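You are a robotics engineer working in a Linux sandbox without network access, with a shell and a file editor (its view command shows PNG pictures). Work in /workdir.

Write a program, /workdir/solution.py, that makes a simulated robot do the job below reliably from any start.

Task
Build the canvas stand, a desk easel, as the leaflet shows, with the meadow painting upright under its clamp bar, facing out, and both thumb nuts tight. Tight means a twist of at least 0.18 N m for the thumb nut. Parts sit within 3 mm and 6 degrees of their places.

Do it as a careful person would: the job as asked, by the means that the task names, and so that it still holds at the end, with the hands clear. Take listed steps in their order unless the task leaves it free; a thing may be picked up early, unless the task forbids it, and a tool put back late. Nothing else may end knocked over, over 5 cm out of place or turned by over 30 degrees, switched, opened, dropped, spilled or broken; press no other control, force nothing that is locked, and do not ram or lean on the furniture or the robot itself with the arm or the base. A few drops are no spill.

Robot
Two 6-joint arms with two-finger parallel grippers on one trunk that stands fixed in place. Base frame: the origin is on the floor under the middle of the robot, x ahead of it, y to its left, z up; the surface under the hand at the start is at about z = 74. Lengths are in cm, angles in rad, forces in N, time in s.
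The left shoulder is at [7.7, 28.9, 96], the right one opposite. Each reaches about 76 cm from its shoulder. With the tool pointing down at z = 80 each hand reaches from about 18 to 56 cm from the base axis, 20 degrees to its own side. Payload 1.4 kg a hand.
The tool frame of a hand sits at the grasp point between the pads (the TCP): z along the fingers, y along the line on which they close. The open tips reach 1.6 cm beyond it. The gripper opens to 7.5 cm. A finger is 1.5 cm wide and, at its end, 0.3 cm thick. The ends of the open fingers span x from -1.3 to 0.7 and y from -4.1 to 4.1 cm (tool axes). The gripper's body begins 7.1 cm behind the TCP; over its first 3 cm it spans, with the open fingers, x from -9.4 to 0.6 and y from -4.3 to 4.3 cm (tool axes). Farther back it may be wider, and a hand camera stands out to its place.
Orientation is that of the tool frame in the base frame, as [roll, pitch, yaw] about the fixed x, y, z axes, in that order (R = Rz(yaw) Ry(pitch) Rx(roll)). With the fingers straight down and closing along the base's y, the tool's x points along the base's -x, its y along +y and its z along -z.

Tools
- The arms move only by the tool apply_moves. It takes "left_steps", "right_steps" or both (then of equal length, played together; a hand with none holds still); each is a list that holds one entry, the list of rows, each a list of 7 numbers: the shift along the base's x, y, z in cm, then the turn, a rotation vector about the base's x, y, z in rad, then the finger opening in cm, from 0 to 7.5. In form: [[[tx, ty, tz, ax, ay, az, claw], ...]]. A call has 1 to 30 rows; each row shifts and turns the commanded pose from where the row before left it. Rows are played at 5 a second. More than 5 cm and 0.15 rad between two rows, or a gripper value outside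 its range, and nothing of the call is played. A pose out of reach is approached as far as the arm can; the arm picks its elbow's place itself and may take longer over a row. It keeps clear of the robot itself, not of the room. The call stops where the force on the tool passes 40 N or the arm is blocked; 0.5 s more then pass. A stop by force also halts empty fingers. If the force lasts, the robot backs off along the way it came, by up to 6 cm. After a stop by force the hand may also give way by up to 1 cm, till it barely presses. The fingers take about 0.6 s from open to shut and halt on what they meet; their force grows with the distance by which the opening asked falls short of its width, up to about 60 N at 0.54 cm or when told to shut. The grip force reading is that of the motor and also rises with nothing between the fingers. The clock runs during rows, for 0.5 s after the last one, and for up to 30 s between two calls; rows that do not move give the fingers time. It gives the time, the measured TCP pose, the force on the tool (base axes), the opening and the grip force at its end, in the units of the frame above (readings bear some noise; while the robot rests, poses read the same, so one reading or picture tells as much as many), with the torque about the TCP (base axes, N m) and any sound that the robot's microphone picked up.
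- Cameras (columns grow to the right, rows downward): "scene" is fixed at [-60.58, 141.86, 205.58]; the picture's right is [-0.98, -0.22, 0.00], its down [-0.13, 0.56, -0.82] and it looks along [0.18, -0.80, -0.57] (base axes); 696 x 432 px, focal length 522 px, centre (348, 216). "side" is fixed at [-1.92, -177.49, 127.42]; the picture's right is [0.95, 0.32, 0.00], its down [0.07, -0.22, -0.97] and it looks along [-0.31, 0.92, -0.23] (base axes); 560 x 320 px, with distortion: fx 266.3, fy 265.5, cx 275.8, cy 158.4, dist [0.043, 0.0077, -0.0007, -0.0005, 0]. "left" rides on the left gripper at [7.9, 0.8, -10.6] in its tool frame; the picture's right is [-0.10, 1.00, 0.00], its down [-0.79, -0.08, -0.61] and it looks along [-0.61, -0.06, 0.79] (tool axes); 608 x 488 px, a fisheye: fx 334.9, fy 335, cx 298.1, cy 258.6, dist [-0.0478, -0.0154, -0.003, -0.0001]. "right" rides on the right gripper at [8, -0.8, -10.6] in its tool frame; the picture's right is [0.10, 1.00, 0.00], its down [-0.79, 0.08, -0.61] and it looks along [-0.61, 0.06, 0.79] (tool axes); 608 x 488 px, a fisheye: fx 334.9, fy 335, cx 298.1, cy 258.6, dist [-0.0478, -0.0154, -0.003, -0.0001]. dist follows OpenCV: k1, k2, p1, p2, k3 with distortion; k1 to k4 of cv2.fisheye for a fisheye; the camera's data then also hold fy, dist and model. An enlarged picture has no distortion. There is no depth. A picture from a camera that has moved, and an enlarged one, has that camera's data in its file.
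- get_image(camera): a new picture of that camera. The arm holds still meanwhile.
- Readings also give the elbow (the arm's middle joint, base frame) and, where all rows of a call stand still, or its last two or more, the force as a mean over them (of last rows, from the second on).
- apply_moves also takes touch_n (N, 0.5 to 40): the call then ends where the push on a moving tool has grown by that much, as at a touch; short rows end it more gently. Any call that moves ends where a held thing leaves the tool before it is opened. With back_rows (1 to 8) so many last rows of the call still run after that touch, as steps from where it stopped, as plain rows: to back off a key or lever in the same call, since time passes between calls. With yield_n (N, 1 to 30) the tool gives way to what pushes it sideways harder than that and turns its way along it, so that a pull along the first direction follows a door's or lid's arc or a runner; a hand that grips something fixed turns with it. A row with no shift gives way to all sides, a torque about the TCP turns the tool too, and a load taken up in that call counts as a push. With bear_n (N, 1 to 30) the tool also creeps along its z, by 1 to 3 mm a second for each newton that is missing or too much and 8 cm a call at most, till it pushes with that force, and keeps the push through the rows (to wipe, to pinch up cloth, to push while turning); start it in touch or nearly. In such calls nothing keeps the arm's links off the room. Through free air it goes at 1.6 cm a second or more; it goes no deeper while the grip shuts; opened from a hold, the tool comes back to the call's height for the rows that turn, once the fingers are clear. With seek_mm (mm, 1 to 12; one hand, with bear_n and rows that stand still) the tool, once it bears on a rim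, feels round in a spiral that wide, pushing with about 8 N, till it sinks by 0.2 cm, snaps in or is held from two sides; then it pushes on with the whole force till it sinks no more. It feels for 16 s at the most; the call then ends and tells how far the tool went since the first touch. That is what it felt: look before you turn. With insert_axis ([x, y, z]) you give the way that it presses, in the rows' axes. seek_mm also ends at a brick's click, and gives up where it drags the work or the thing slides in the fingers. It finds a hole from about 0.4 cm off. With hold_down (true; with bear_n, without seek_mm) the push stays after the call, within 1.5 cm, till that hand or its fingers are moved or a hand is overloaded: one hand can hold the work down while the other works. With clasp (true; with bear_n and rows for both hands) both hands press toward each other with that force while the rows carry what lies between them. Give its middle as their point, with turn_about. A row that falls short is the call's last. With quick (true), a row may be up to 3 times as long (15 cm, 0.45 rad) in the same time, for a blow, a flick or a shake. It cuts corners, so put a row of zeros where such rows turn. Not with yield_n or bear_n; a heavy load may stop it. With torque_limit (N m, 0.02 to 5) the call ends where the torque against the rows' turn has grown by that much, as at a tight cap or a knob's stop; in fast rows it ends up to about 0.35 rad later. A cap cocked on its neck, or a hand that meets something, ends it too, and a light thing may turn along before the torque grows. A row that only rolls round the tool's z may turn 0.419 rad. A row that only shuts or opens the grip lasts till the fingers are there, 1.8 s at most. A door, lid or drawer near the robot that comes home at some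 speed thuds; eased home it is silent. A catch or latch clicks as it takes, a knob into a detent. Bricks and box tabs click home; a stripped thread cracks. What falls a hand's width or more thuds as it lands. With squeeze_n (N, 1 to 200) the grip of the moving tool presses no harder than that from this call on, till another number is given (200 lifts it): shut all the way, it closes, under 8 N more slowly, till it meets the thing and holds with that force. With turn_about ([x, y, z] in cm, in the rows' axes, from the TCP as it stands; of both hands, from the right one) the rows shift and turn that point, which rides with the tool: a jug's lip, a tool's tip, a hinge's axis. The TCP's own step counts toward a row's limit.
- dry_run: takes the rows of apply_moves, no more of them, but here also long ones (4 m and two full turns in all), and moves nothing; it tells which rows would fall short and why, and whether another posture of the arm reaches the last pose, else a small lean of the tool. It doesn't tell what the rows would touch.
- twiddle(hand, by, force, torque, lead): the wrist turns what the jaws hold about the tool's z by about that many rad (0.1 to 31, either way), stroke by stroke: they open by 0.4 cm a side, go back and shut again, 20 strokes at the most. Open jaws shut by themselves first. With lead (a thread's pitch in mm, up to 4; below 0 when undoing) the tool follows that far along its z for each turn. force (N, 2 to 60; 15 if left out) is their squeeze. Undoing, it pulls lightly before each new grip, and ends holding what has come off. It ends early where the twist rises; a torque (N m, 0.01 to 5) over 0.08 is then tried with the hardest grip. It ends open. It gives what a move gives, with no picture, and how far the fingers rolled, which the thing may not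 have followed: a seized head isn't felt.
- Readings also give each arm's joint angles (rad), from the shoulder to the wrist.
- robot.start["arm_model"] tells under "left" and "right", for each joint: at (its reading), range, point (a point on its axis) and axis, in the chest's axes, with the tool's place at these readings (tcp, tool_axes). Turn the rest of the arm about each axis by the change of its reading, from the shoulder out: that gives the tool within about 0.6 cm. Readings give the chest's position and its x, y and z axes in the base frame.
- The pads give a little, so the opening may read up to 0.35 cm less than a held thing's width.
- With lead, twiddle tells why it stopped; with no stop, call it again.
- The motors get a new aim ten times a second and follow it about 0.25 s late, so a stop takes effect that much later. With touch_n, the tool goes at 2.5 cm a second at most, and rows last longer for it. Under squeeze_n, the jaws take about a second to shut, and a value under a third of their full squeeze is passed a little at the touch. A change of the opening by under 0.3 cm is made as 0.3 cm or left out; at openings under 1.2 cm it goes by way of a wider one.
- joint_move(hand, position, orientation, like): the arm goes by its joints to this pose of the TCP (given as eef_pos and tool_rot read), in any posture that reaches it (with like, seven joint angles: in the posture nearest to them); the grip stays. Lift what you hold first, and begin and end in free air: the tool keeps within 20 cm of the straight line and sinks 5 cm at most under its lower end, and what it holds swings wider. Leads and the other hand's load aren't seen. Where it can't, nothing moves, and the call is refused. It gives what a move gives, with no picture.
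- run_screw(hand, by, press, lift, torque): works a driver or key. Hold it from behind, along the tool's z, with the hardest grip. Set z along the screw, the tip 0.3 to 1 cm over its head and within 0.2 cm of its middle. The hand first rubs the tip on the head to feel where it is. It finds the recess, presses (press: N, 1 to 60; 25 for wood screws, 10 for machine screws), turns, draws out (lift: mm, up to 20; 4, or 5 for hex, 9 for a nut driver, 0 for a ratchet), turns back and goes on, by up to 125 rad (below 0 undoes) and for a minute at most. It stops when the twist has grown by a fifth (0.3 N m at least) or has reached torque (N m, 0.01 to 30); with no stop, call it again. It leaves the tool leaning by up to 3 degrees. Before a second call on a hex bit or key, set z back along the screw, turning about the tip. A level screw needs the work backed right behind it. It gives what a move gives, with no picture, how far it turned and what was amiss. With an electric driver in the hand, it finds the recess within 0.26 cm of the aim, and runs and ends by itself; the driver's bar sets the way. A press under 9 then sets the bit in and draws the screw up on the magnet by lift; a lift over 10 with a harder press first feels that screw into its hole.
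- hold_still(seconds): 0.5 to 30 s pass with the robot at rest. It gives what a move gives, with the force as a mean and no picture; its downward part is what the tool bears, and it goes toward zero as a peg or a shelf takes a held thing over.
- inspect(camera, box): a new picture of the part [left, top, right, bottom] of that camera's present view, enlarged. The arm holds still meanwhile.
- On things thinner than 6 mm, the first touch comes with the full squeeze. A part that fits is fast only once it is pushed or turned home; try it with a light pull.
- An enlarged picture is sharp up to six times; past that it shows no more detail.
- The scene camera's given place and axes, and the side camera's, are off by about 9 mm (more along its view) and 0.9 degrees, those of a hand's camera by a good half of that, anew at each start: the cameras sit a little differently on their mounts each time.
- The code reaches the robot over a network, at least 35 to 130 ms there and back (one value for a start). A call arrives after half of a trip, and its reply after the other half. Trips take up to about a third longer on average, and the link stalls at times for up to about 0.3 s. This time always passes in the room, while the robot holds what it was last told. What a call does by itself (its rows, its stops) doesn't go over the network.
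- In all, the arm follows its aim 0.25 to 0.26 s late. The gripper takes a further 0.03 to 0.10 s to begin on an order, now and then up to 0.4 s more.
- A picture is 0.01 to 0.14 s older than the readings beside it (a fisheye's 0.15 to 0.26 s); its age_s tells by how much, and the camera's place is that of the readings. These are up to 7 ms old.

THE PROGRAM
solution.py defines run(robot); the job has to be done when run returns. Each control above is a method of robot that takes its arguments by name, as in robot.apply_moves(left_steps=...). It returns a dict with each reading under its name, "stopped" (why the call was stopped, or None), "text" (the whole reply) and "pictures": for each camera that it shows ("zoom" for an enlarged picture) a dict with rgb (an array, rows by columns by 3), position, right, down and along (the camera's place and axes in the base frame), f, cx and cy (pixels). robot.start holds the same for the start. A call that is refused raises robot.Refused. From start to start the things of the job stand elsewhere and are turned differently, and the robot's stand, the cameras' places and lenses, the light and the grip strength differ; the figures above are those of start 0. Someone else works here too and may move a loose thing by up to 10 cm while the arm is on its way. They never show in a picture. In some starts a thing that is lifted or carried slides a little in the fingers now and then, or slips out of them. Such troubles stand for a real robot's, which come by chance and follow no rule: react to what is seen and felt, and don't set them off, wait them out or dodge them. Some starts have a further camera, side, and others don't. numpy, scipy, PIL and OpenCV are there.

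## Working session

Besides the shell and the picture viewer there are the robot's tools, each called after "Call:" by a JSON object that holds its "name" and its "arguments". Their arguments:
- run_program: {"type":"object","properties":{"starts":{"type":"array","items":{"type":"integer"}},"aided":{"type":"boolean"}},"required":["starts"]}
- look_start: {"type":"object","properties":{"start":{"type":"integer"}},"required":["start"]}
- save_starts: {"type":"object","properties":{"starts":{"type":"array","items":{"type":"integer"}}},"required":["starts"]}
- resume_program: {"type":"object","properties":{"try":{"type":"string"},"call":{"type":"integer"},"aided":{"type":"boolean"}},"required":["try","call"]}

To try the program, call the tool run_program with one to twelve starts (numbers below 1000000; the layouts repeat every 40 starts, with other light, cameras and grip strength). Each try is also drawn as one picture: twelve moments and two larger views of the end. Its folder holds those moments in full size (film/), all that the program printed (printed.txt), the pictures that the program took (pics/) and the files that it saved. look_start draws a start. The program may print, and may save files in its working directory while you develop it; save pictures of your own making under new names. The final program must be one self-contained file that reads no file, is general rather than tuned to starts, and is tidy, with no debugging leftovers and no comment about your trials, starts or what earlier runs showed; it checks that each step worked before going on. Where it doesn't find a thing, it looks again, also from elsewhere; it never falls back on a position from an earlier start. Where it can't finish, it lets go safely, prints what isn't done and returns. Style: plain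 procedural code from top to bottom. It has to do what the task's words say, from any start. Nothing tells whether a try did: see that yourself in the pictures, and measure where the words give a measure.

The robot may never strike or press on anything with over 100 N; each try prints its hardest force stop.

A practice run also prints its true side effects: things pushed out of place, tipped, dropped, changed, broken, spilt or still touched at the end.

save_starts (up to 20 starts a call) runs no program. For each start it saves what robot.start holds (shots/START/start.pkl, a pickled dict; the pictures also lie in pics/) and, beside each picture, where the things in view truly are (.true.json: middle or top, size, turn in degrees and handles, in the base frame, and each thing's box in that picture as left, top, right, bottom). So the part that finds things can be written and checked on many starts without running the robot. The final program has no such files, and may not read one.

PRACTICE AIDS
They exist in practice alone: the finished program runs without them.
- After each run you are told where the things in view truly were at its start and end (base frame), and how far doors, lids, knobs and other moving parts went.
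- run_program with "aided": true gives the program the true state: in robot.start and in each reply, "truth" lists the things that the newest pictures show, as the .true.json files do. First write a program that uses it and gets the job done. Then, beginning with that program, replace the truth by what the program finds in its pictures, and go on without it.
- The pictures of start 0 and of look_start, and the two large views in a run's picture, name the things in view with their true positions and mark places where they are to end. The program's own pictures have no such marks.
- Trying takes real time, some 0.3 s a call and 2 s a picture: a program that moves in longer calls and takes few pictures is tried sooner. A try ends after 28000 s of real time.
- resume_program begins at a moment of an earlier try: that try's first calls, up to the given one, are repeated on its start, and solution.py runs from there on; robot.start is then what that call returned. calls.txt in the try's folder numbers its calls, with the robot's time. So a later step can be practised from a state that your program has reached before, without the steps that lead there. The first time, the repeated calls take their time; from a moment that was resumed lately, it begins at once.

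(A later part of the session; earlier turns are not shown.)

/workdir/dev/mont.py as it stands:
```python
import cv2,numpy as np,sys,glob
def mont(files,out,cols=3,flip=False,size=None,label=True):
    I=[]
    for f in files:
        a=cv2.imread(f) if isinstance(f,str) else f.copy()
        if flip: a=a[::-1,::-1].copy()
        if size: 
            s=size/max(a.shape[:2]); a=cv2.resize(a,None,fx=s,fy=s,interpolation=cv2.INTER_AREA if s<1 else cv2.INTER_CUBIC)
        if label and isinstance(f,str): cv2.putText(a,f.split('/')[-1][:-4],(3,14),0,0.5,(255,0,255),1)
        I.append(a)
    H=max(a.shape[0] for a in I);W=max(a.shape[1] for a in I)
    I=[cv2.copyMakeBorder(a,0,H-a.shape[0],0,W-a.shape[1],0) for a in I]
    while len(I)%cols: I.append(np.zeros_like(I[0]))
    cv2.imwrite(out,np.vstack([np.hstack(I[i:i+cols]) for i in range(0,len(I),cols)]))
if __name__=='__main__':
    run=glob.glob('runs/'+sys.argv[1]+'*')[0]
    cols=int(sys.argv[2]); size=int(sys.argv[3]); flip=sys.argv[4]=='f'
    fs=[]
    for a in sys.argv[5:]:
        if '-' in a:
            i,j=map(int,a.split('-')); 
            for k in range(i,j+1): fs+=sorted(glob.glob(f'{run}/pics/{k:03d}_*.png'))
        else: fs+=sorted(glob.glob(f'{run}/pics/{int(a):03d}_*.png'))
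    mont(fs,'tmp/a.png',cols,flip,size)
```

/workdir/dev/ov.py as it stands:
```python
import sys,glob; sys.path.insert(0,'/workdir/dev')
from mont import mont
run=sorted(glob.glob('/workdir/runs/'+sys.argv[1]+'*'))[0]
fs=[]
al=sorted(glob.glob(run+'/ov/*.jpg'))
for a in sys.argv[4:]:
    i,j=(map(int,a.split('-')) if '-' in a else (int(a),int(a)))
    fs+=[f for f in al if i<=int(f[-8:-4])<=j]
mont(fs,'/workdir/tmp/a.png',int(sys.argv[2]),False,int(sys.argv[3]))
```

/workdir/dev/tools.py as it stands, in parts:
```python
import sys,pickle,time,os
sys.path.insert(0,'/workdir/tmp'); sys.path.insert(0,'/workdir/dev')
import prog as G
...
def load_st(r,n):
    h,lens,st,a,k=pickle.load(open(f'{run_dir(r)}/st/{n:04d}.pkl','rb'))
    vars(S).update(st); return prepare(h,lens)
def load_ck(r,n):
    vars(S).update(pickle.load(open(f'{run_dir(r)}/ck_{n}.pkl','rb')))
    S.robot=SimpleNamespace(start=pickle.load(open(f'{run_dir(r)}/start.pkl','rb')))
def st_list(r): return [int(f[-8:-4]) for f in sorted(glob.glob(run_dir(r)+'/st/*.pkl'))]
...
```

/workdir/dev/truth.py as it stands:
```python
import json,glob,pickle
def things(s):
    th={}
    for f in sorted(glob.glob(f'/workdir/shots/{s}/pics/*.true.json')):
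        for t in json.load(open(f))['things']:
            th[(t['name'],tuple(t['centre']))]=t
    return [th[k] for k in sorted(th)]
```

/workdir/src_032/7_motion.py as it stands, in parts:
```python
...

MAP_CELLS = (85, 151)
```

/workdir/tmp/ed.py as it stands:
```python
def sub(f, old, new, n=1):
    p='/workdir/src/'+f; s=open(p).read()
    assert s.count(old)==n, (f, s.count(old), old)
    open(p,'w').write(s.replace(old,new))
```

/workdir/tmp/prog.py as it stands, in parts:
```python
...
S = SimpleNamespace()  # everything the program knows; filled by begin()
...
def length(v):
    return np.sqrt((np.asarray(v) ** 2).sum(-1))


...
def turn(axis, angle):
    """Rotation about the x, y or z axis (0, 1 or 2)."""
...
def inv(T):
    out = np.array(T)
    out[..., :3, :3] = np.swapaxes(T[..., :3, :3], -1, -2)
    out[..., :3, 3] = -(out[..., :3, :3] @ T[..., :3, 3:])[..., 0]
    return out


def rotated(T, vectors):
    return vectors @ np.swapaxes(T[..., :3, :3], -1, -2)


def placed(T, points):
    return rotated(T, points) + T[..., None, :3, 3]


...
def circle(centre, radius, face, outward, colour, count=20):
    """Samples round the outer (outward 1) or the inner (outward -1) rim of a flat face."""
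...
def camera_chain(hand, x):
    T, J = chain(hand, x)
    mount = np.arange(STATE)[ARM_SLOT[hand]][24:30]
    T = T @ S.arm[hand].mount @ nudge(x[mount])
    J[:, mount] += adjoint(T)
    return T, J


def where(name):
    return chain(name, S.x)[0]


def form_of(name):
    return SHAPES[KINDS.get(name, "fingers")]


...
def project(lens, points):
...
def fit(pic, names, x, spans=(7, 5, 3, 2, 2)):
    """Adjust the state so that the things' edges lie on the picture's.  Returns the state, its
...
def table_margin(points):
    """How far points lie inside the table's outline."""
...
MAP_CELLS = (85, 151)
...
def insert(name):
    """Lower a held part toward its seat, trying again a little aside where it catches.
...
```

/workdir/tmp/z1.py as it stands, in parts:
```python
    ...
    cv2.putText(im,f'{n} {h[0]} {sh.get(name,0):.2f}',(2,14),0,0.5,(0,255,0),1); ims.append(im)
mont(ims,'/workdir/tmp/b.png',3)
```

```bash
cd /workdir && cat dev/tools.py | head -60; cat > tmp/map1.py <<'E'
# map1.py RUN:ck ... : table map
import sys; sys.path.insert(0,'/workdir/dev')
from tools import *
ims=[]
for a in sys.argv[1:]:
    r,n=a.split(':'); load_ck(r,int(n))
    v=S.grey_votes.reshape(MAP_CELLS)
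    im=np.zeros((*MAP_CELLS,3),np.uint8); im[...,1]=np.clip(v*60,0,255)+40*(v>0.1)*(v<3); im[...,2]=np.clip(-v*80,0,255)
    m=table_margin(S.floor).reshape(MAP_CELLS); im[(m>0)&(m<1.01)]=(255,255,255)
    for nme in S.things:
        p=placed(where(nme),form_of(nme).skin[::3]); ij=np.round(p[:,:2]-(10,-75)).astype(int); ok=((ij>=0)&(ij<MAP_CELLS)).all(1); im[ij[ok,0],ij[ok,1]]=(255,100,0)
    im=cv2.resize(im[::-1,::-1],None,fx=3.4,fy=3.4,interpolation=0); cv2.putText(im,a,(2,14),0,0.5,(255,255,255),1); ims.append(im)
mont(ims,'/workdir/tmp/b.png',3)
E
python3 tmp/map1.py 033_start2:32 033_start2:283 033_start2:758 033_start2:891 034_start2:915; python3 dev/ov.py 034_start2 3 520 917 920 924
```

```text
import sys,pickle,time,os
sys.path.insert(0,'/workdir/tmp'); sys.path.insert(0,'/workdir/dev')
import prog as G
from prog import *
from truth import things
from mont import mont
np.set_printoptions(precision=3,suppress=True,linewidth=200)
TN={'easel base':'base','easel upright':'upright','easel ledge':'ledge','back rail':'back rail','clamp bar':'clamp bar','head rail':'head rail','thumb nut':'nut','small brush cup':'cup','poppy meadow painting':'painting','canvas rest':'rest','leaflet':'leaflet'}
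def true_pose(t):
    k=TN[t['name']]; f=SHAPES[k]; c=t['centre']; R=turn(2,np.radians(t['yaw']))
    if k=='leaflet': return at(c[0],c[1],74)@R
    if k=='painting': return at(c[0],c[1],74.8)@R
    if k=='upright': return at(c[0],c[1],74.6)@R@turn(0,-PI/2)@at(z=-11.55)
    return at(c[0],c[1],0)@R@f.lies[0]
def truth_poses(s):
    out={}
    for t in things(s):
        k=TN[t['name']]; n=k if k in KINDS else (k+' 1' if k+' 1' not in out else k+' 2')
        out[n]=true_pose(t)
    return out
def load_start(s):
    return SimpleNamespace(start=pickle.load(open(f'/workdir/shots/{s}/start.pkl','rb')))
def overlay(pic,names=None,scale=1,x=None,flip=True):
    x=S.x if x is None else x
    im=cv2.resize(pic.lens['rgb'][:,:,::-1],None,fx=scale,fy=scale,interpolation=cv2.INTER_CUBIC)
    sol=scenery(x) if S.things else None
    for n in (names or list(S.things)):
        e=find_edges(pic,n,x,2,sol)
        if e is None: continue
        u=project(pic.lens,placed(relative_chain(pic,n,x)[0],e.points))
        good=(np.abs(e.offset)<1.3)*e.weight*np.clip(e.agree/0.15,0,1)/np.where(e.rim,1,.4)
        for p,g,r in zip((u+.5)*scale-.5,good,e.rim):
            cv2.circle(im,(int(p[0]*16),int(p[1]*16)),int(13*scale**.5),((255,0,255) if r else (255,255,0)) if g>.5 else (0,0,255),-1,cv2.LINE_AA,4)
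    return im[::-1,::-1].copy() if flip else im
import glob
def run_dir(r): return '/workdir/runs/'+r if os.path.isdir('/workdir/runs/'+r) else sorted(glob.glob('/workdir/runs/'+r+'*'))[0]
def load_st(r,n):
    h,lens,st,a,k=pickle.load(open(f'{run_dir(r)}/st/{n:04d}.pkl','rb'))
    vars(S).update(st); return prepare(h,lens)
def load_ck(r,n):
    vars(S).update(pickle.load(open(f'{run_dir(r)}/ck_{n}.pkl','rb')))
    S.robot=SimpleNamespace(start=pickle.load(open(f'{run_dir(r)}/start.pkl','rb')))
def st_list(r): return [int(f[-8:-4]) for f in sorted(glob.glob(run_dir(r)+'/st/*.pkl'))]
def fmt(sh): return ' '.join(f'{n}={v:.2f}' for n,v in sh.items())
def plan_view(title='',k=5):
    im=np.full((int(95*k),int(130*k),3),235,np.uint8)
    px=lambda p:np.stack([(65-p[...,1])*k,(95-p[...,0])*k],-1).astype(np.int32)
    for h in (30,-30):
        for r in (50,60,70): cv2.circle(im,tuple(px(np.array([6,h])).tolist()),r*k,(200,200,200),1)
    cv2.rectangle(im,tuple(px(np.array([17,43])).tolist()),tuple(px(np.array([0,-43])).tolist()),(80,80,80),-1)
    if getattr(S,'site',None) is not None: cv2.polylines(im,[cv2.convexHull(px(placed(S.site,form_of('base').skin)))],True,(0,0,255),1)
    for n in S.things:
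        f=form_of(n); c={'leaflet':(255,255,255),'clamp bar':(60,140,60),'ledge':(40,60,120),'head rail':(40,60,120),'painting':(200,150,50),'cup':(180,180,180),'nut':(0,190,220)}.get(KINDS[n],(110,170,210))
        for T,h in zip(where(n)@f.poses,f.half):
            hull=cv2.convexHull(px(placed(T,np.stack(grid(*[(-a,a) for a in h]),-1)))); cv2.fillConvexPoly(im,hull,c); cv2.polylines(im,[hull],True,(0,0,0),1)
    cv2.putText(im,str(title),(5,20),0,0.7,(0,0,0),2); return im
```

View /workdir/tmp/b.png

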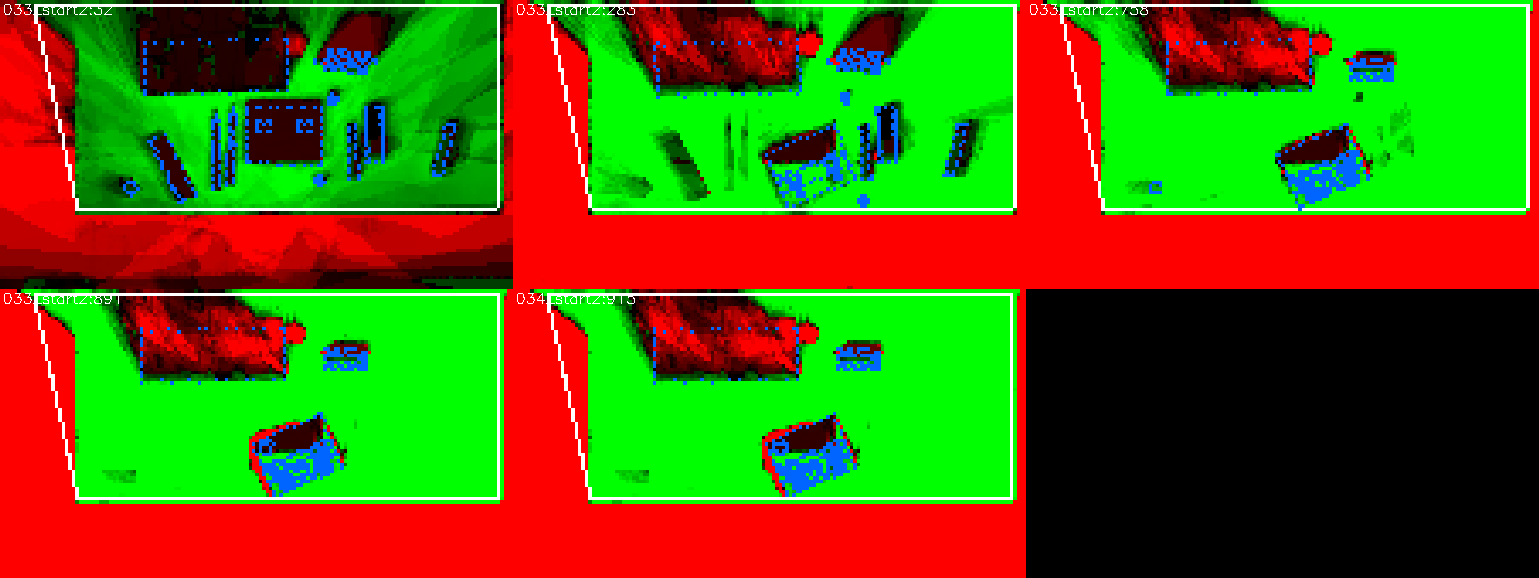

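View /workdir/tmp/a.png

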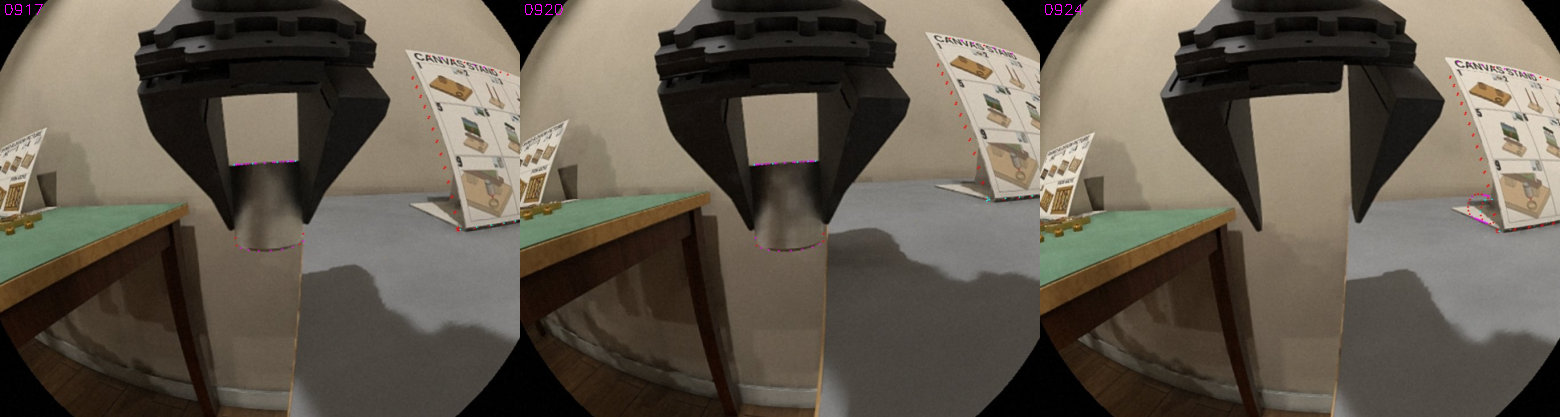

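```bash
cd /workdir && a=""; for r in runs/033_start* runs/032_start{1,9,10,15,25}; do n=$(ls $r/ck_* | sed 's/.*ck_//; s/.pkl//' | sort -n | sed -n 2p); a="$a $(basename $r):$n"; done; python3 tmp/map1.py $a; cat dev/survall.sh; ls runs | tr '\n' ' '; ls shots | tr '\n' ' '; grep -n "table_margin" src/*.py
```

```text
export OMP_NUM_THREADS=1 OPENBLAS_NUM_THREADS=1; cd /workdir
python3 -c "
import sys; sys.path.insert(0,'dev')
from surv import RUNS; print('\n'.join(RUNS))" | xargs -P 2 -n 4 python3 dev/surv.py ${1:-0} > tmp/s1.txt 2>&1; sort tmp/s1.txt
003_start0 004_start0 005_start0 006_start11 007_start11 008_start0 008_start6 009_start0 010_start0 011_start0 012_start0 013_start0 014_start0 015_start0 016_start0 017_start0 018_start0 019_start0 020_start0 021_start0 022_start14 022_start15 023_start14 023_start15 024_start1 024_start14 024_start16 024_start17 024_start6 024_start8 025_start1 026_start16 027_start1 027_start14 027_start16 027_start17 027_start2 027_start21 027_start25 027_start3 027_start4 027_start5 027_start6 027_start7 028_start48 028_start49 028_start50 028_start51 028_start52 028_start53 028_start58 028_start59 028_start60 028_start62 028_start63 028_start66 029_start1 029_start14 029_start16 029_start21 029_start25 029_start6 030_start14 030_start25 030_start54 030_start65 031_start14 031_start15 031_start24 031_start25 031_start35 031_start54 031_start65 031_start8 032_start1 032_start10 032_start15 032_start17 032_start2 032_start25 032_start35 032_start6 032_start8 032_start9 033_start12 033_start13 033_start16 033_start17 033_start19 033_start2 033_start3 033_start35 033_start6 033_start8 034_start2 0 1 10 11 12 13 14 15 16 17 18 19 2 20 21 22 23 24 25 26 27 28 29 3 30 31 32 33 34 35 36 37 38 39 4 5 6 7 8 9 src/5_vision.py:344:    margin =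 table_margin(placed(poses, form_of(name).middle[None])[..., 0, :])
src/7_motion.py:119:def table_margin(points):
src/8_steps.py:233:    spots = spots[table_margin(placed(spots, form.skin[::9])).min(-1) > (-2 if name == "base" else 0.5)]
src/8_steps.py:384:    margins = table_margin(placed(np.concatenate([T[None], shifts @ T]), form.skin[::9])).min(-1)
src/8_steps.py:490:    gap, margin = thing_gap("base", sites, fixed), table_margin(placed(sites, form_of("base").skin[::3])).min(-1)
```

View /workdir/tmp/b.png

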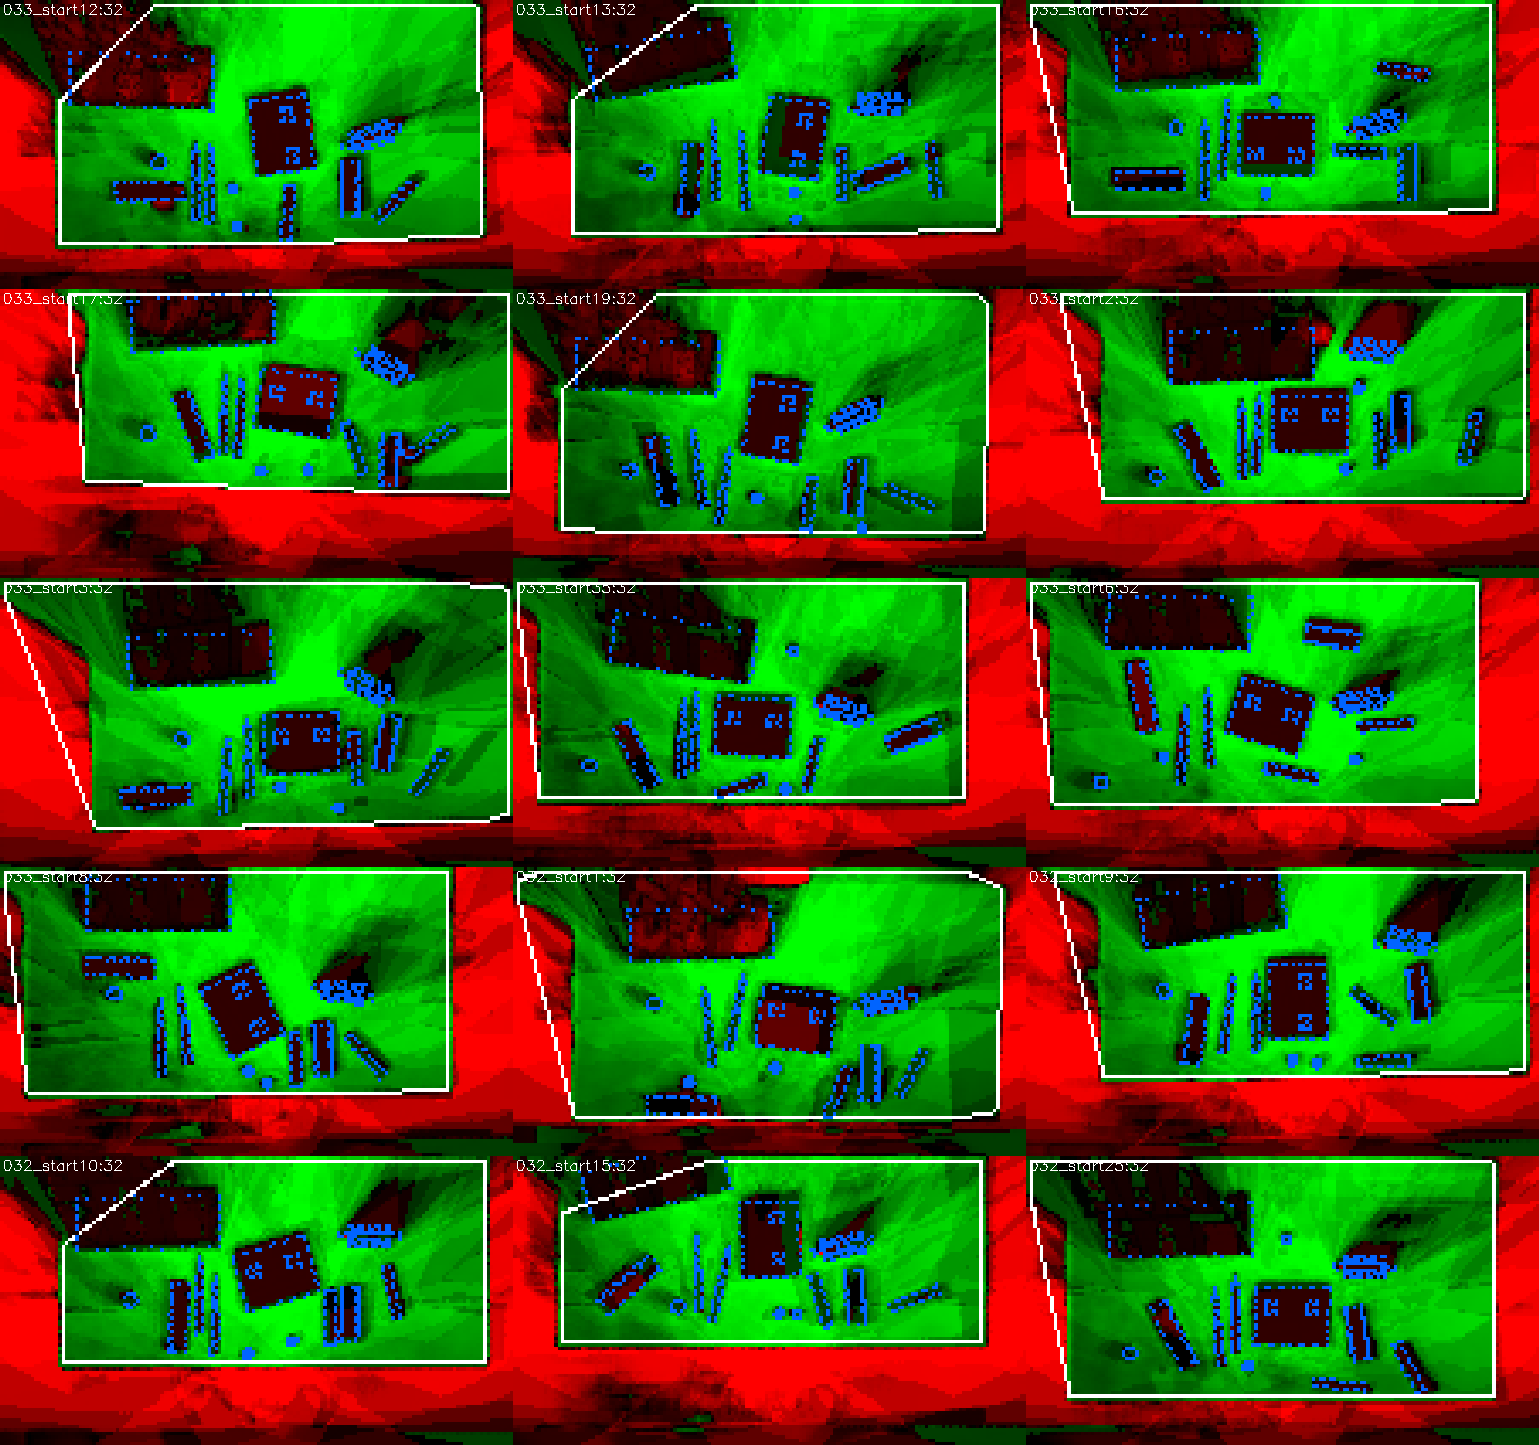

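```bash
cd /workdir && sed -n 300,415p src/5_vision.py; sed -n 1,30p src/1_geometry.py
```

```text
def regain(pic, name, sizes):
    """Look for a thing, with what it carries, in a wider range round its place; only a clear find is kept."""
    before, laden = deepcopy((S.x, S.P, S.things)), bool(children(name))
    loosen(name, slack(name) * min(1 + laden * (2 - S.things[name].trust), 5) ** 2)
    shares = track(pic, list(sizes))
    if pooled(shares, sizes) > (0.55 if len(sizes) > 2 else 0.65):
        return shares
    S.x, S.P, S.things = before
    return {}


def absorb(pic):
    """Bring the belief in line with a picture.  Returns the support of each thing that should show."""
    due = {name: find_edges(pic, name, S.x, 2, scenery(S.x)) for name in S.things}
    groups = {name: {part: due[part].rim.sum() for part in [name] + children(name) if due[part]}
              for name in S.things if S.things[name].parent != "base"}
    shares = track(pic, [part for name, group in groups.items() if S.things[name].firm for part in group])
    for name, group in groups.items():
        if group and not S.things[name].firm:
            shares.update(track(pic, list(group)))
        if name in shares and (S.things[name].parent != OTHER[pic.hand] or (pic.whole and form_of(name).reach > 4)):
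            if pooled(shares, group) < GOOD and (due[name].shown > 0.35 or sum(group.values()) > 120):
                shares.update(regain(pic, name, group))
            shares[name] = max(shares.get(name, 0), pooled(shares, group))
    return shares


def claimed(pic, names):
    """Mask of the pixels that these things fill."""
    mask, camera = np.zeros(pic.cover.shape, np.uint8), inv(camera_chain(pic.hand, S.x)[0])
    for name in names:
        form = form_of(name)
        for T, half in zip(camera @ where(name) @ form.poses, form.half):
            cuts = [np.linspace(-h, h, int(h / 4) + 2) for h in half + 0.1]
            for a, b, c in zip(*grid(*(range(len(cut) - 1) for cut in cuts))):
                corners = placed(T, np.stack(grid(cuts[0][a:a + 2], cuts[1][b:b + 2], cuts[2][c:c + 2]), -1))
                if corners[:, 2].min() > 1:
                    cv2.fillConvexPoly(mask, cv2.convexHull(project(pic.lens, corners).astype(np.int32)), 1)
    return mask > 0


def over_table(name, poses):
    """Whether a thing can lie in these poses, going by the map of the table; its edges are easily taken for parts."""
    margin = table_margin(placed(poses, form_of(name).middle[None])[..., 0, :])
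    return margin > (-15 if name == "leaflet" else -2 if name in S.handled or name == "rest" else 1)


def likeliest(pic, name, lie):
    """Score and pose on the table that best suit a thing which may lie, that way up, anywhere in the picture."""
    form, camera = form_of(name), camera_chain(pic.hand, S.x)[0]
    colour = np.bincount(form.colour[form.colour < len(CLASSES) - 1]).argmax()
    taken = claimed(pic, set(S.things) - {name, *children(name)})
    pixels = np.argwhere((pic.odds[colour] > 0.5) & (pic.cover > 100) & ~taken)[:, ::-1]
    if len(pixels) < 10:
        return 0, None
    count = min(30000, 40 * len(pixels))
    sight = rotated(camera, rays(pic.lens, pixels[S.random.integers(len(pixels), size=count)].astype(float)))
    yaw = S.random.uniform(-PI, PI, count)
    poses = turn(2, yaw / 5 - PI / 2 if name == "leaflet" else yaw) @ lie
    anchors = (form.centre - 0.25 * form.out)[form.colour == colour]
    anchors = anchors[S.random.integers(len(anchors), size=(2, count))]
    anchors = anchors[0] + (anchors[1] - anchors[0]) * S.random.uniform(0, name not in ("cup", "painting"), (count, 1))
    anchors = placed(poses, anchors[:, None])[:, 0]
    spots = camera[:3, 3] + sight * ((anchors[:, 2] - camera[2, 3]) / np.minimum(sight[:, 2], -1e-3))[:, None] - anchors
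    poses = (at(spots[:, 0], spots[:, 1]) @ poses)
    poses = poses[over_table(name, poses)]
    for keep, stride, jitter in ((150, 3, 0), (40, 2, 0.08), (20, 2, 0.04), (10, 1, 0.02), (1, 1, 0.01)):
        if not len(poses):
            return 0, None
        if jitter:
            poses = np.repeat(poses, 1500 // len(poses), 0)
            dx, dy, yaw = jitter * S.random.normal(size=(3, len(poses))) * (np.arange(len(poses)) % 10 > 0)
            middles = at(*placed(poses, form.middle[None])[:, 0].T)
            poses = middles @ at(dx * (2 + form.reach), dy * (2 + form.reach)) @ turn(2, yaw) @ inv(middles) @ poses
        score = contrast(pic, form, inv(camera) @ poses, stride)[0]
        score *= ~taken[cell(pic, project(pic.lens, placed(inv(camera) @ poses, form.middle[None])[:, 0]))]
        order = np.argsort(-score)[:keep]
        poses, score = poses[order], score[order]
    return score[0], poses[0]


def evidence(pic, name, x):
    """By how much a thing's edges that are found in the picture, inner ones too, outweigh those that are not."""
    edges = find_edges(pic, name, x, 2, scenery(x))
    return np.sum(np.exp(-(edges.offset / 0.9) ** 2) * edges.weight / np.where(edges.rim, 1, 0.4) - 0.4) if edges else -np.inf


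def settle(pic, name, guesses):
    """Fit a thing on the table from rough poses, and from their look-alike turns; keep the best if it is good."""
    form, before, fits = form_of(name), (S.x.copy(), S.P.copy(), dict(S.things)), []
    for guess in guesses + [T @ form.flip for T in guesses if form.flip is not None]:
        put(name, "table", guess, table_spread(guess, 0.5, 10))
        x, P, shares = fit(pic, [name], S.x, (9, 7, 5, 3, 3, 2, 2))
        in_view = shown_share(pic, name) > (0.7 if form.reach < 4 else 0.3 * (name in SEATS))
        if shares.get(name, 0) > 0.55 and in_view and over_table(name, chain(name, x)[0]):
            fits.append((evidence(pic, name, x) if len(guesses) > 1 else shares[name], x, P, S.things[name]))
    S.x, S.P, S.things = before
    if fits:
        _, x, P, S.things[name] = max(fits, key=lambda found: found[0])
        S.things[name].firm, S.things[name].trust = True, 0
        commit(x, P)
    return bool(fits)


def discover(pic, name):
    """Search the whole picture for a thing on the table; one that has been handled may lie any way up."""
    lies = form_of(name).lies if name in S.handled else [at(z=REST_FLOOR * (name == "painting")) @ form_of(name).lies[0]]
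    found = settle(pic, name, [T for score, T in (likeliest(pic, name, lie) for lie in lies) if score > 0.25])
    if found and name in S.handled:
        S.tumbled.add(name)
    return found
"""Build the canvas stand with the meadow painting in it.

The hand cameras find the parts by fitting their shapes to the pictures; the same fits calibrate
both arms.  A small planner picks arms, grasps and paths.  Every step is checked by sight or feel.
Lengths are in cm, angles in rad, forces in N; poses are 4 x 4 matrices and may come in stacks.
"""
from contextlib import suppress
from copy import deepcopy
from types import SimpleNamespace

import cv2
import numpy as np
from scipy.sparse.csgraph import dijkstra
from scipy.spatial.transform import Rotation

PI = np.pi
EYE = np.eye(4)
HANDS = ("left", "right")
OTHER = {"left": "right", "right": "left"}
SIDE = {"left": 1, "right": -1}
TABLE_Z = 74.0

S = SimpleNamespace()  # everything the program knows; filled by begin()


class Trouble(Exception):
    """A step did not work out; the text says what went wrong."""


# ------------------------------------------------------------------------------------ geometry
```

```bash
cd /workdir && bash dev/survall.sh 0 > tmp/surv_before.txt; python3 - <<'E'
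import re
p='src/7_motion.py'; s=open(p).read()
i=s.index('def table_margin'); j=s.index('MAP_CELLS = (85')
s=s[:i]+'''def table_margin(points):
    """How far points lie inside the rectangle whose near edge and sides best suit the map of the table."""
    (x, y, _), fits = S.floor.T, []
    bands = (x < 50) & (np.abs(y) < 45), (np.abs(x - 50) < 15) & (y > 30), (np.abs(x - 50) < 15) & (y < -30)
    for angle in np.arange(-0.08, 0.09, 0.02):
        outward, edges, score = rotated(turn(2, angle), np.array([[-1.0, 0, 0], [0, 1, 0], [0, -1, 0]])), [], 0
        for way, band in zip(outward, bands):
            order = np.argsort(S.floor[band] @ way)
            inside = np.cumsum(np.clip(S.grey_votes[band][order], -1, 1))
            edges.append(S.floor[band][order[inside.argmax()]] @ way)
            score += inside.max()
        fits.append((score, outward, np.array(edges)))
    _, outward, edges = max(fits, key=lambda fit: fit[0])
    return np.minimum((edges - points @ outward.T).min(-1), x.max() - points[..., 0])


'''+s[j:]
open(p,'w').write(s)
E
bash dev/build.sh; a=""; for r in runs/033_start* runs/032_start{1,9,10,15,25}; do n=$(ls $r/ck_* | sed 's/.*ck_//; s/.pkl//' | sort -n | sed -n 2p); a="$a $(basename $r):$n"; done; python3 tmp/map1.py $a; bash dev/survall.sh 0 > tmp/surv_after.txt; cut -c1-150 tmp/surv_before.txt | head -40; echo; cut -c1-150 tmp/surv_after.txt | head -40
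```

```text
Still running in the background as job /tmp/bash_jobs.1000/c6ebd135c564 (pid 20019).
```

View /workdir/tmp/b.png

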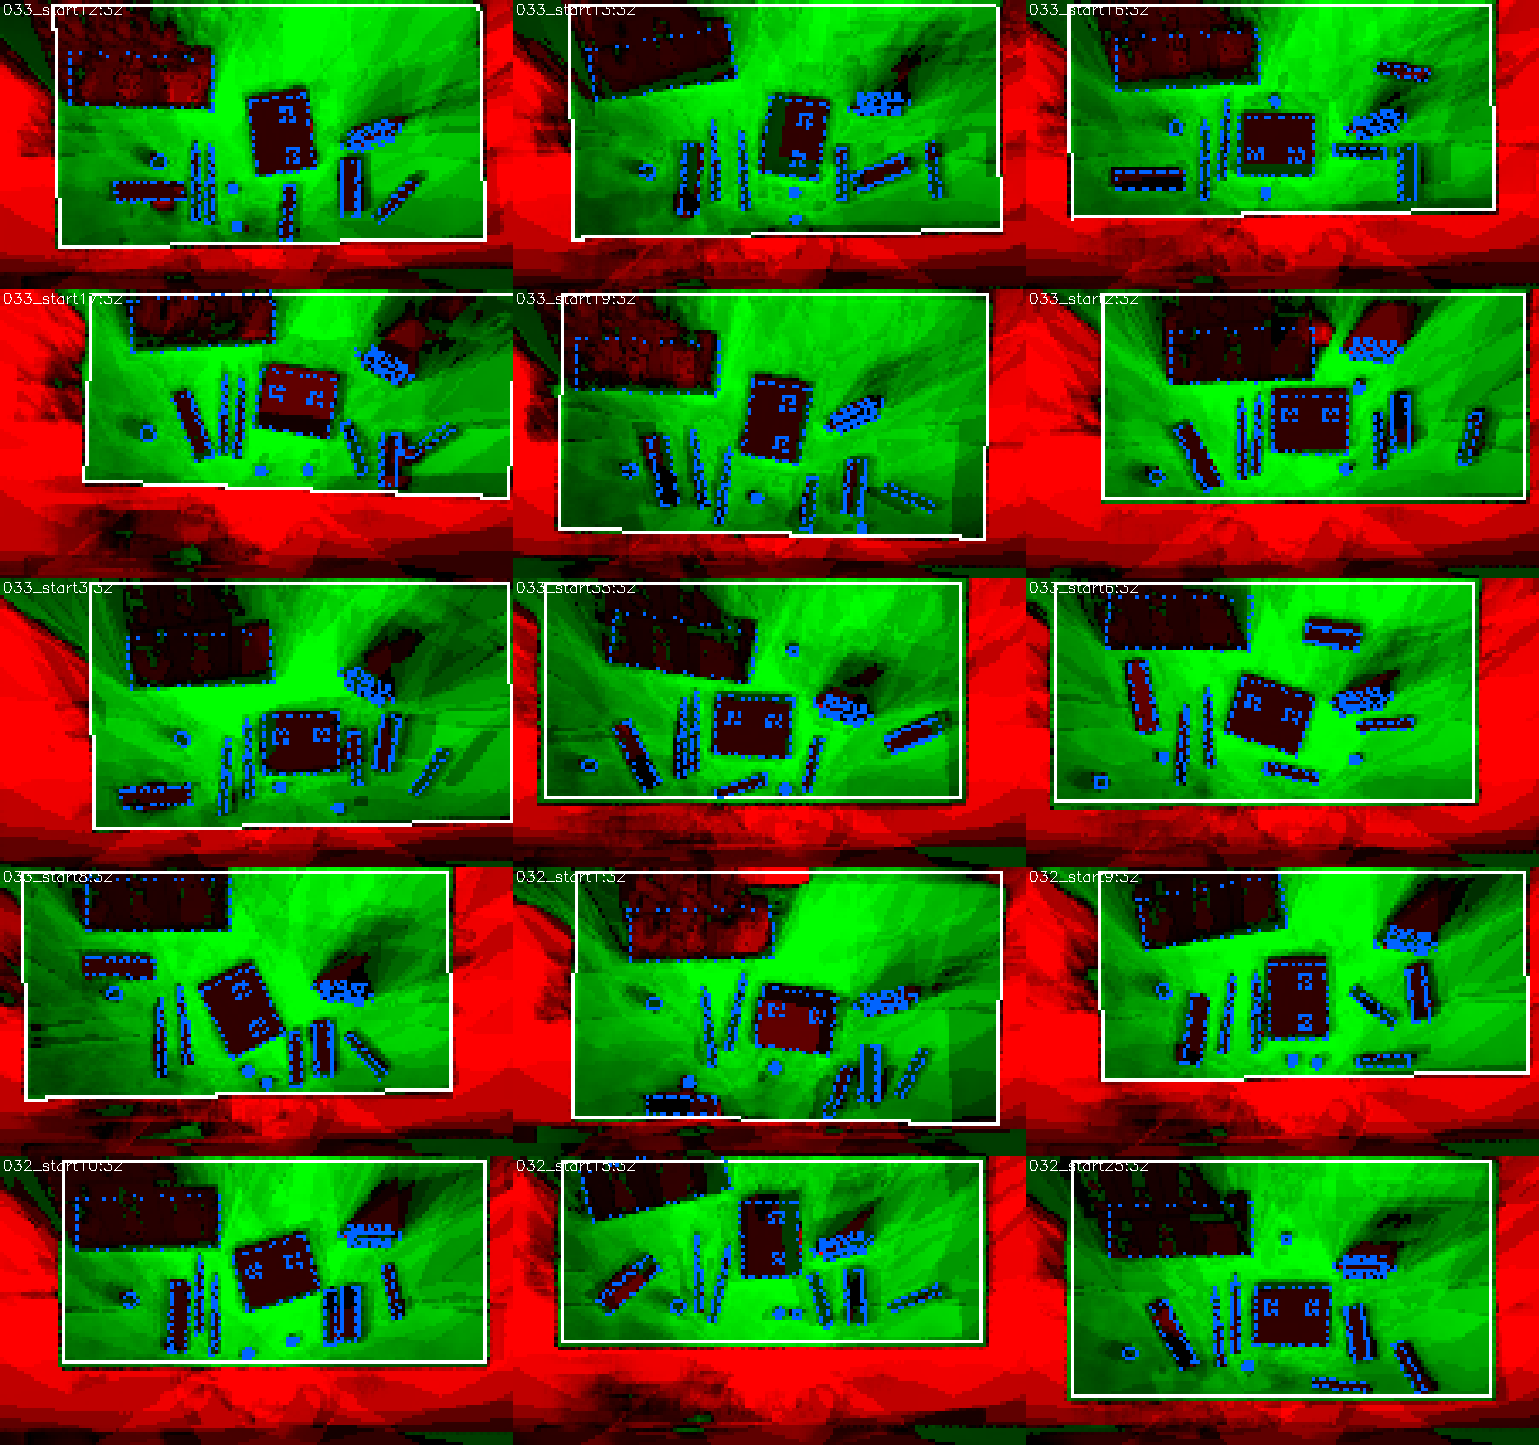

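```bash
cd /workdir && python3 - <<'E'
import sys; sys.path.insert(0,'dev')
from tools import *
ims=[]
for r,p in (('033_start12',(34,27,74)),('033_start2',(81,-12,74)),('032_start1',(92,-5,74))):
    c=[]
    for n in st_list(r)[:14]:
        pic=load_st(r,n); q=placed(inv(camera_chain(pic.hand,S.x)[0]),np.array([p],float))[0]; u=project(pic.lens,q)
        if q[2]>0 and pic.cover[int(np.clip(u[1],0,487)),int(np.clip(u[0],0,607))]>100: c.append((length(q)*(1+length(u-(304,200))/400),n,u))
    for _,n,u in sorted(c,key=lambda t:t[0])[:2]:
        im=load_st(r,n).lens['rgb'][:,:,::-1].copy(); cv2.circle(im,tuple(u.astype(int).tolist()),30,(0,0,255),1); ims.append(im[::-1,::-1].copy())
mont(ims,'tmp/a.png',2)
E
```

```text
(no output)
```

View /workdir/tmp/a.png

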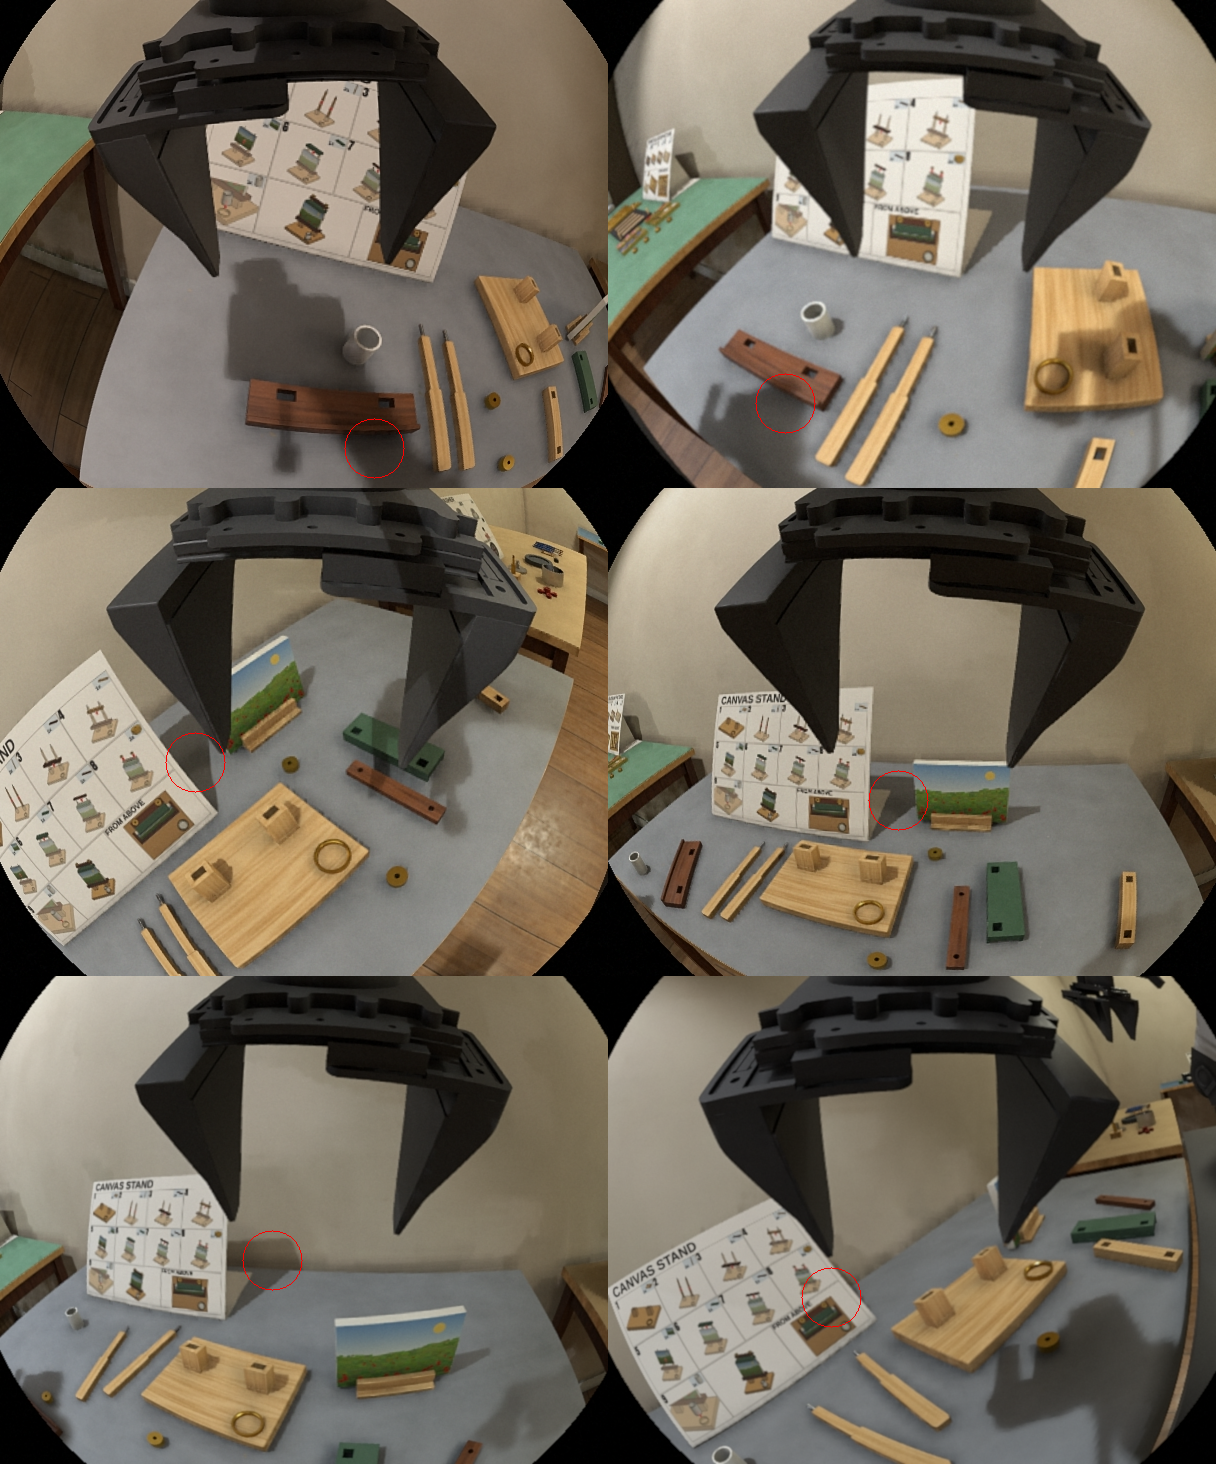

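```bash
cd /workdir && cat /tmp/bash_jobs.1000/c6ebd135c564/stdout | cut -c1-130; python3 - <<'E'
import sys; sys.path.insert(0,'tmp')
from ed import sub
sub('8_steps.py','''> (-2 if name == "base" else 0.5)]''','''> (-2 if name == "base" else 3 if form.round else 1)]''')
E
bash dev/build.sh
```

```text
023_start15 0 q 0.84 bad 0.01 rms 0.22 abs 3.3  25s
024_start1 0 q 0.81 bad 0.04 rms 0.21 abs 2.2  26s
024_start14 0 q 0.84 bad 0.00 rms 0.19 abs 1.0  27s
024_start16 0 q 0.82 bad 0.04 rms 0.16 abs 2.0  22s
024_start17 0 q 0.76 bad 0.05 rms 0.38 abs 2.1 head rail:1.0 24s
024_start6 0 q 0.83 bad 0.02 rms 0.20 abs 0.5  24s
024_start8 0 q 0.83 bad 0.02 rms 0.18 abs 0.6  21s
027_start1 0 q 0.80 bad 0.04 rms 0.22 abs 2.9  28s
027_start14 0 q 0.84 bad 0.01 rms 0.19 abs 0.8  25s
027_start16 0 q 0.83 bad 0.03 rms 0.16 abs 0.9  23s
027_start17 0 q 0.75 bad 0.07 rms 0.38 abs 1.8 head rail:1.0 27s
027_start2 0 q 0.82 bad 0.01 rms 0.27 abs 1.0 painting:0.7 21s
027_start21 0 q 0.82 bad 0.01 rms 0.19 abs 1.1  22s
027_start25 0 q 0.83 bad 0.01 rms 0.17 abs 1.0  25s
027_start3 0 q 0.82 bad 0.01 rms 0.14 abs 1.0  24s
027_start4 0 q 0.78 bad 0.06 rms 0.20 abs 2.5  27s
027_start5 0 q 0.83 bad 0.02 rms 0.19 abs 0.9  23s
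027_start6 0 q 0.83 bad 0.04 rms 0.21 abs 0.6  22s
027_start7 0 q 0.83 bad 0.03 rms 0.24 abs 1.4  22s
028_start48 0 q 0.82 bad 0.04 rms 0.19 abs 0.8  22s
028_start49 0 q 0.81 bad 0.01 rms 0.23 abs 0.5  20s
028_start50 0 q 0.83 bad 0.04 rms 0.16 abs 0.5  24s
028_start51 0 q 0.85 bad 0.02 rms 0.14 abs 0.7  24s
028_start52 0 q 0.82 bad 0.02 rms 0.17 abs 1.3  24s
028_start53 0 q 0.81 bad 0.04 rms 0.22 abs 2.3  26s
028_start58 0 q 0.82 bad 0.03 rms 0.29 abs 1.7 rest:0.6 26s
028_start59 0 q 0.82 bad 0.06 rms 0.19 abs 2.4  24s
028_start60 0 q 0.84 bad 0.01 rms 0.19 abs 0.8  20s
028_start62 0 q 0.83 bad 0.02 rms 0.15 abs 0.8  25s
028_start63 0 q 0.82 bad 0.02 rms 0.15 abs 2.1  26s
028_start66 0 q 0.83 bad 0.02 rms 0.21 abs 0.5  22s

023_start15 0 q 0.85 bad 0.01 rms 0.21 abs 3.4  28s
024_start1 0 q 0.80 bad 0.05 rms 0.22 abs 2.1  29s
024_start14 0 q 0.84 bad 0.00 rms 0.19 abs 0.6  25s
024_start16 0 q 0.82 bad 0.04 rms 0.16 abs 2.1  22s
024_start17 0 q 0.76 bad 0.04 rms 0.37 abs 1.5 head rail:1.0 23s
024_start6 0 q 0.83 bad 0.02 rms 0.20 abs 0.5  27s
024_start8 0 q 0.83 bad 0.02 rms 0.18 abs 0.7  21s
027_start1 0 q 0.80 bad 0.06 rms 0.22 abs 2.4  29s
027_start14 0 q 0.84 bad 0.00 rms 0.19 abs 0.9  25s
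027_start16 0 q 0.82 bad 0.04 rms 0.16 abs 0.8  23s
027_start17 0 q 0.76 bad 0.08 rms 0.33 abs 1.2 head rail:0.8 25s
027_start2 0 q 0.82 bad 0.01 rms 0.25 abs 2.1  21s
027_start21 0 q 0.82 bad 0.02 rms 0.19 abs 1.8  21s
027_start25 0 q 0.83 bad 0.01 rms 0.17 abs 0.8  25s
027_start3 0 q 0.81 bad 0.01 rms 0.16 abs 1.5  20s
027_start4 0 q 0.79 bad 0.05 rms 0.18 abs 2.8  27s
027_start5 0 q 0.82 bad 0.03 rms 0.17 abs 0.4  28s
027_start6 0 q 0.83 bad 0.04 rms 0.21 abs 0.6  24s
027_start7 0 q 0.83 bad 0.03 rms 0.25 abs 2.4 rest:0.6 22s
028_start48 0 q 0.81 bad 0.04 rms 0.19 abs 1.3 head rail:74.7 head rail:44deg 22s
028_start49 0 q 0.81 bad 0.01 rms 0.22 abs 0.7  27s
028_start50 0 q 0.83 bad 0.04 rms 0.16 abs 0.4  27s
028_start51 0 q 0.80 bad 0.05 rms 0.12 abs 0.5 upright 2:19.1 upright 2:93deg 37s
028_start52 0 q 0.82 bad 0.03 rms 0.17 abs 1.8  24s
028_start53 0 q 0.82 bad 0.02 rms 0.23 abs 2.6  26s
028_start58 0 q 0.82 bad 0.03 rms 0.29 abs 1.4 rest:0.7 28s
028_start59 0 q 0.82 bad 0.05 rms 0.17 abs 2.1  27s
028_start60 0 q 0.84 bad 0.01 rms 0.19 abs 0.7  24s
028_start62 0 q 0.83 bad 0.02 rms 0.15 abs 0.8  25s
028_start63 0 q 0.82 bad 0.03 rms 0.16 abs 1.6  28s
028_start66 0 q 0.83 bad 0.01 rms 0.21 abs 0.7  22s
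```

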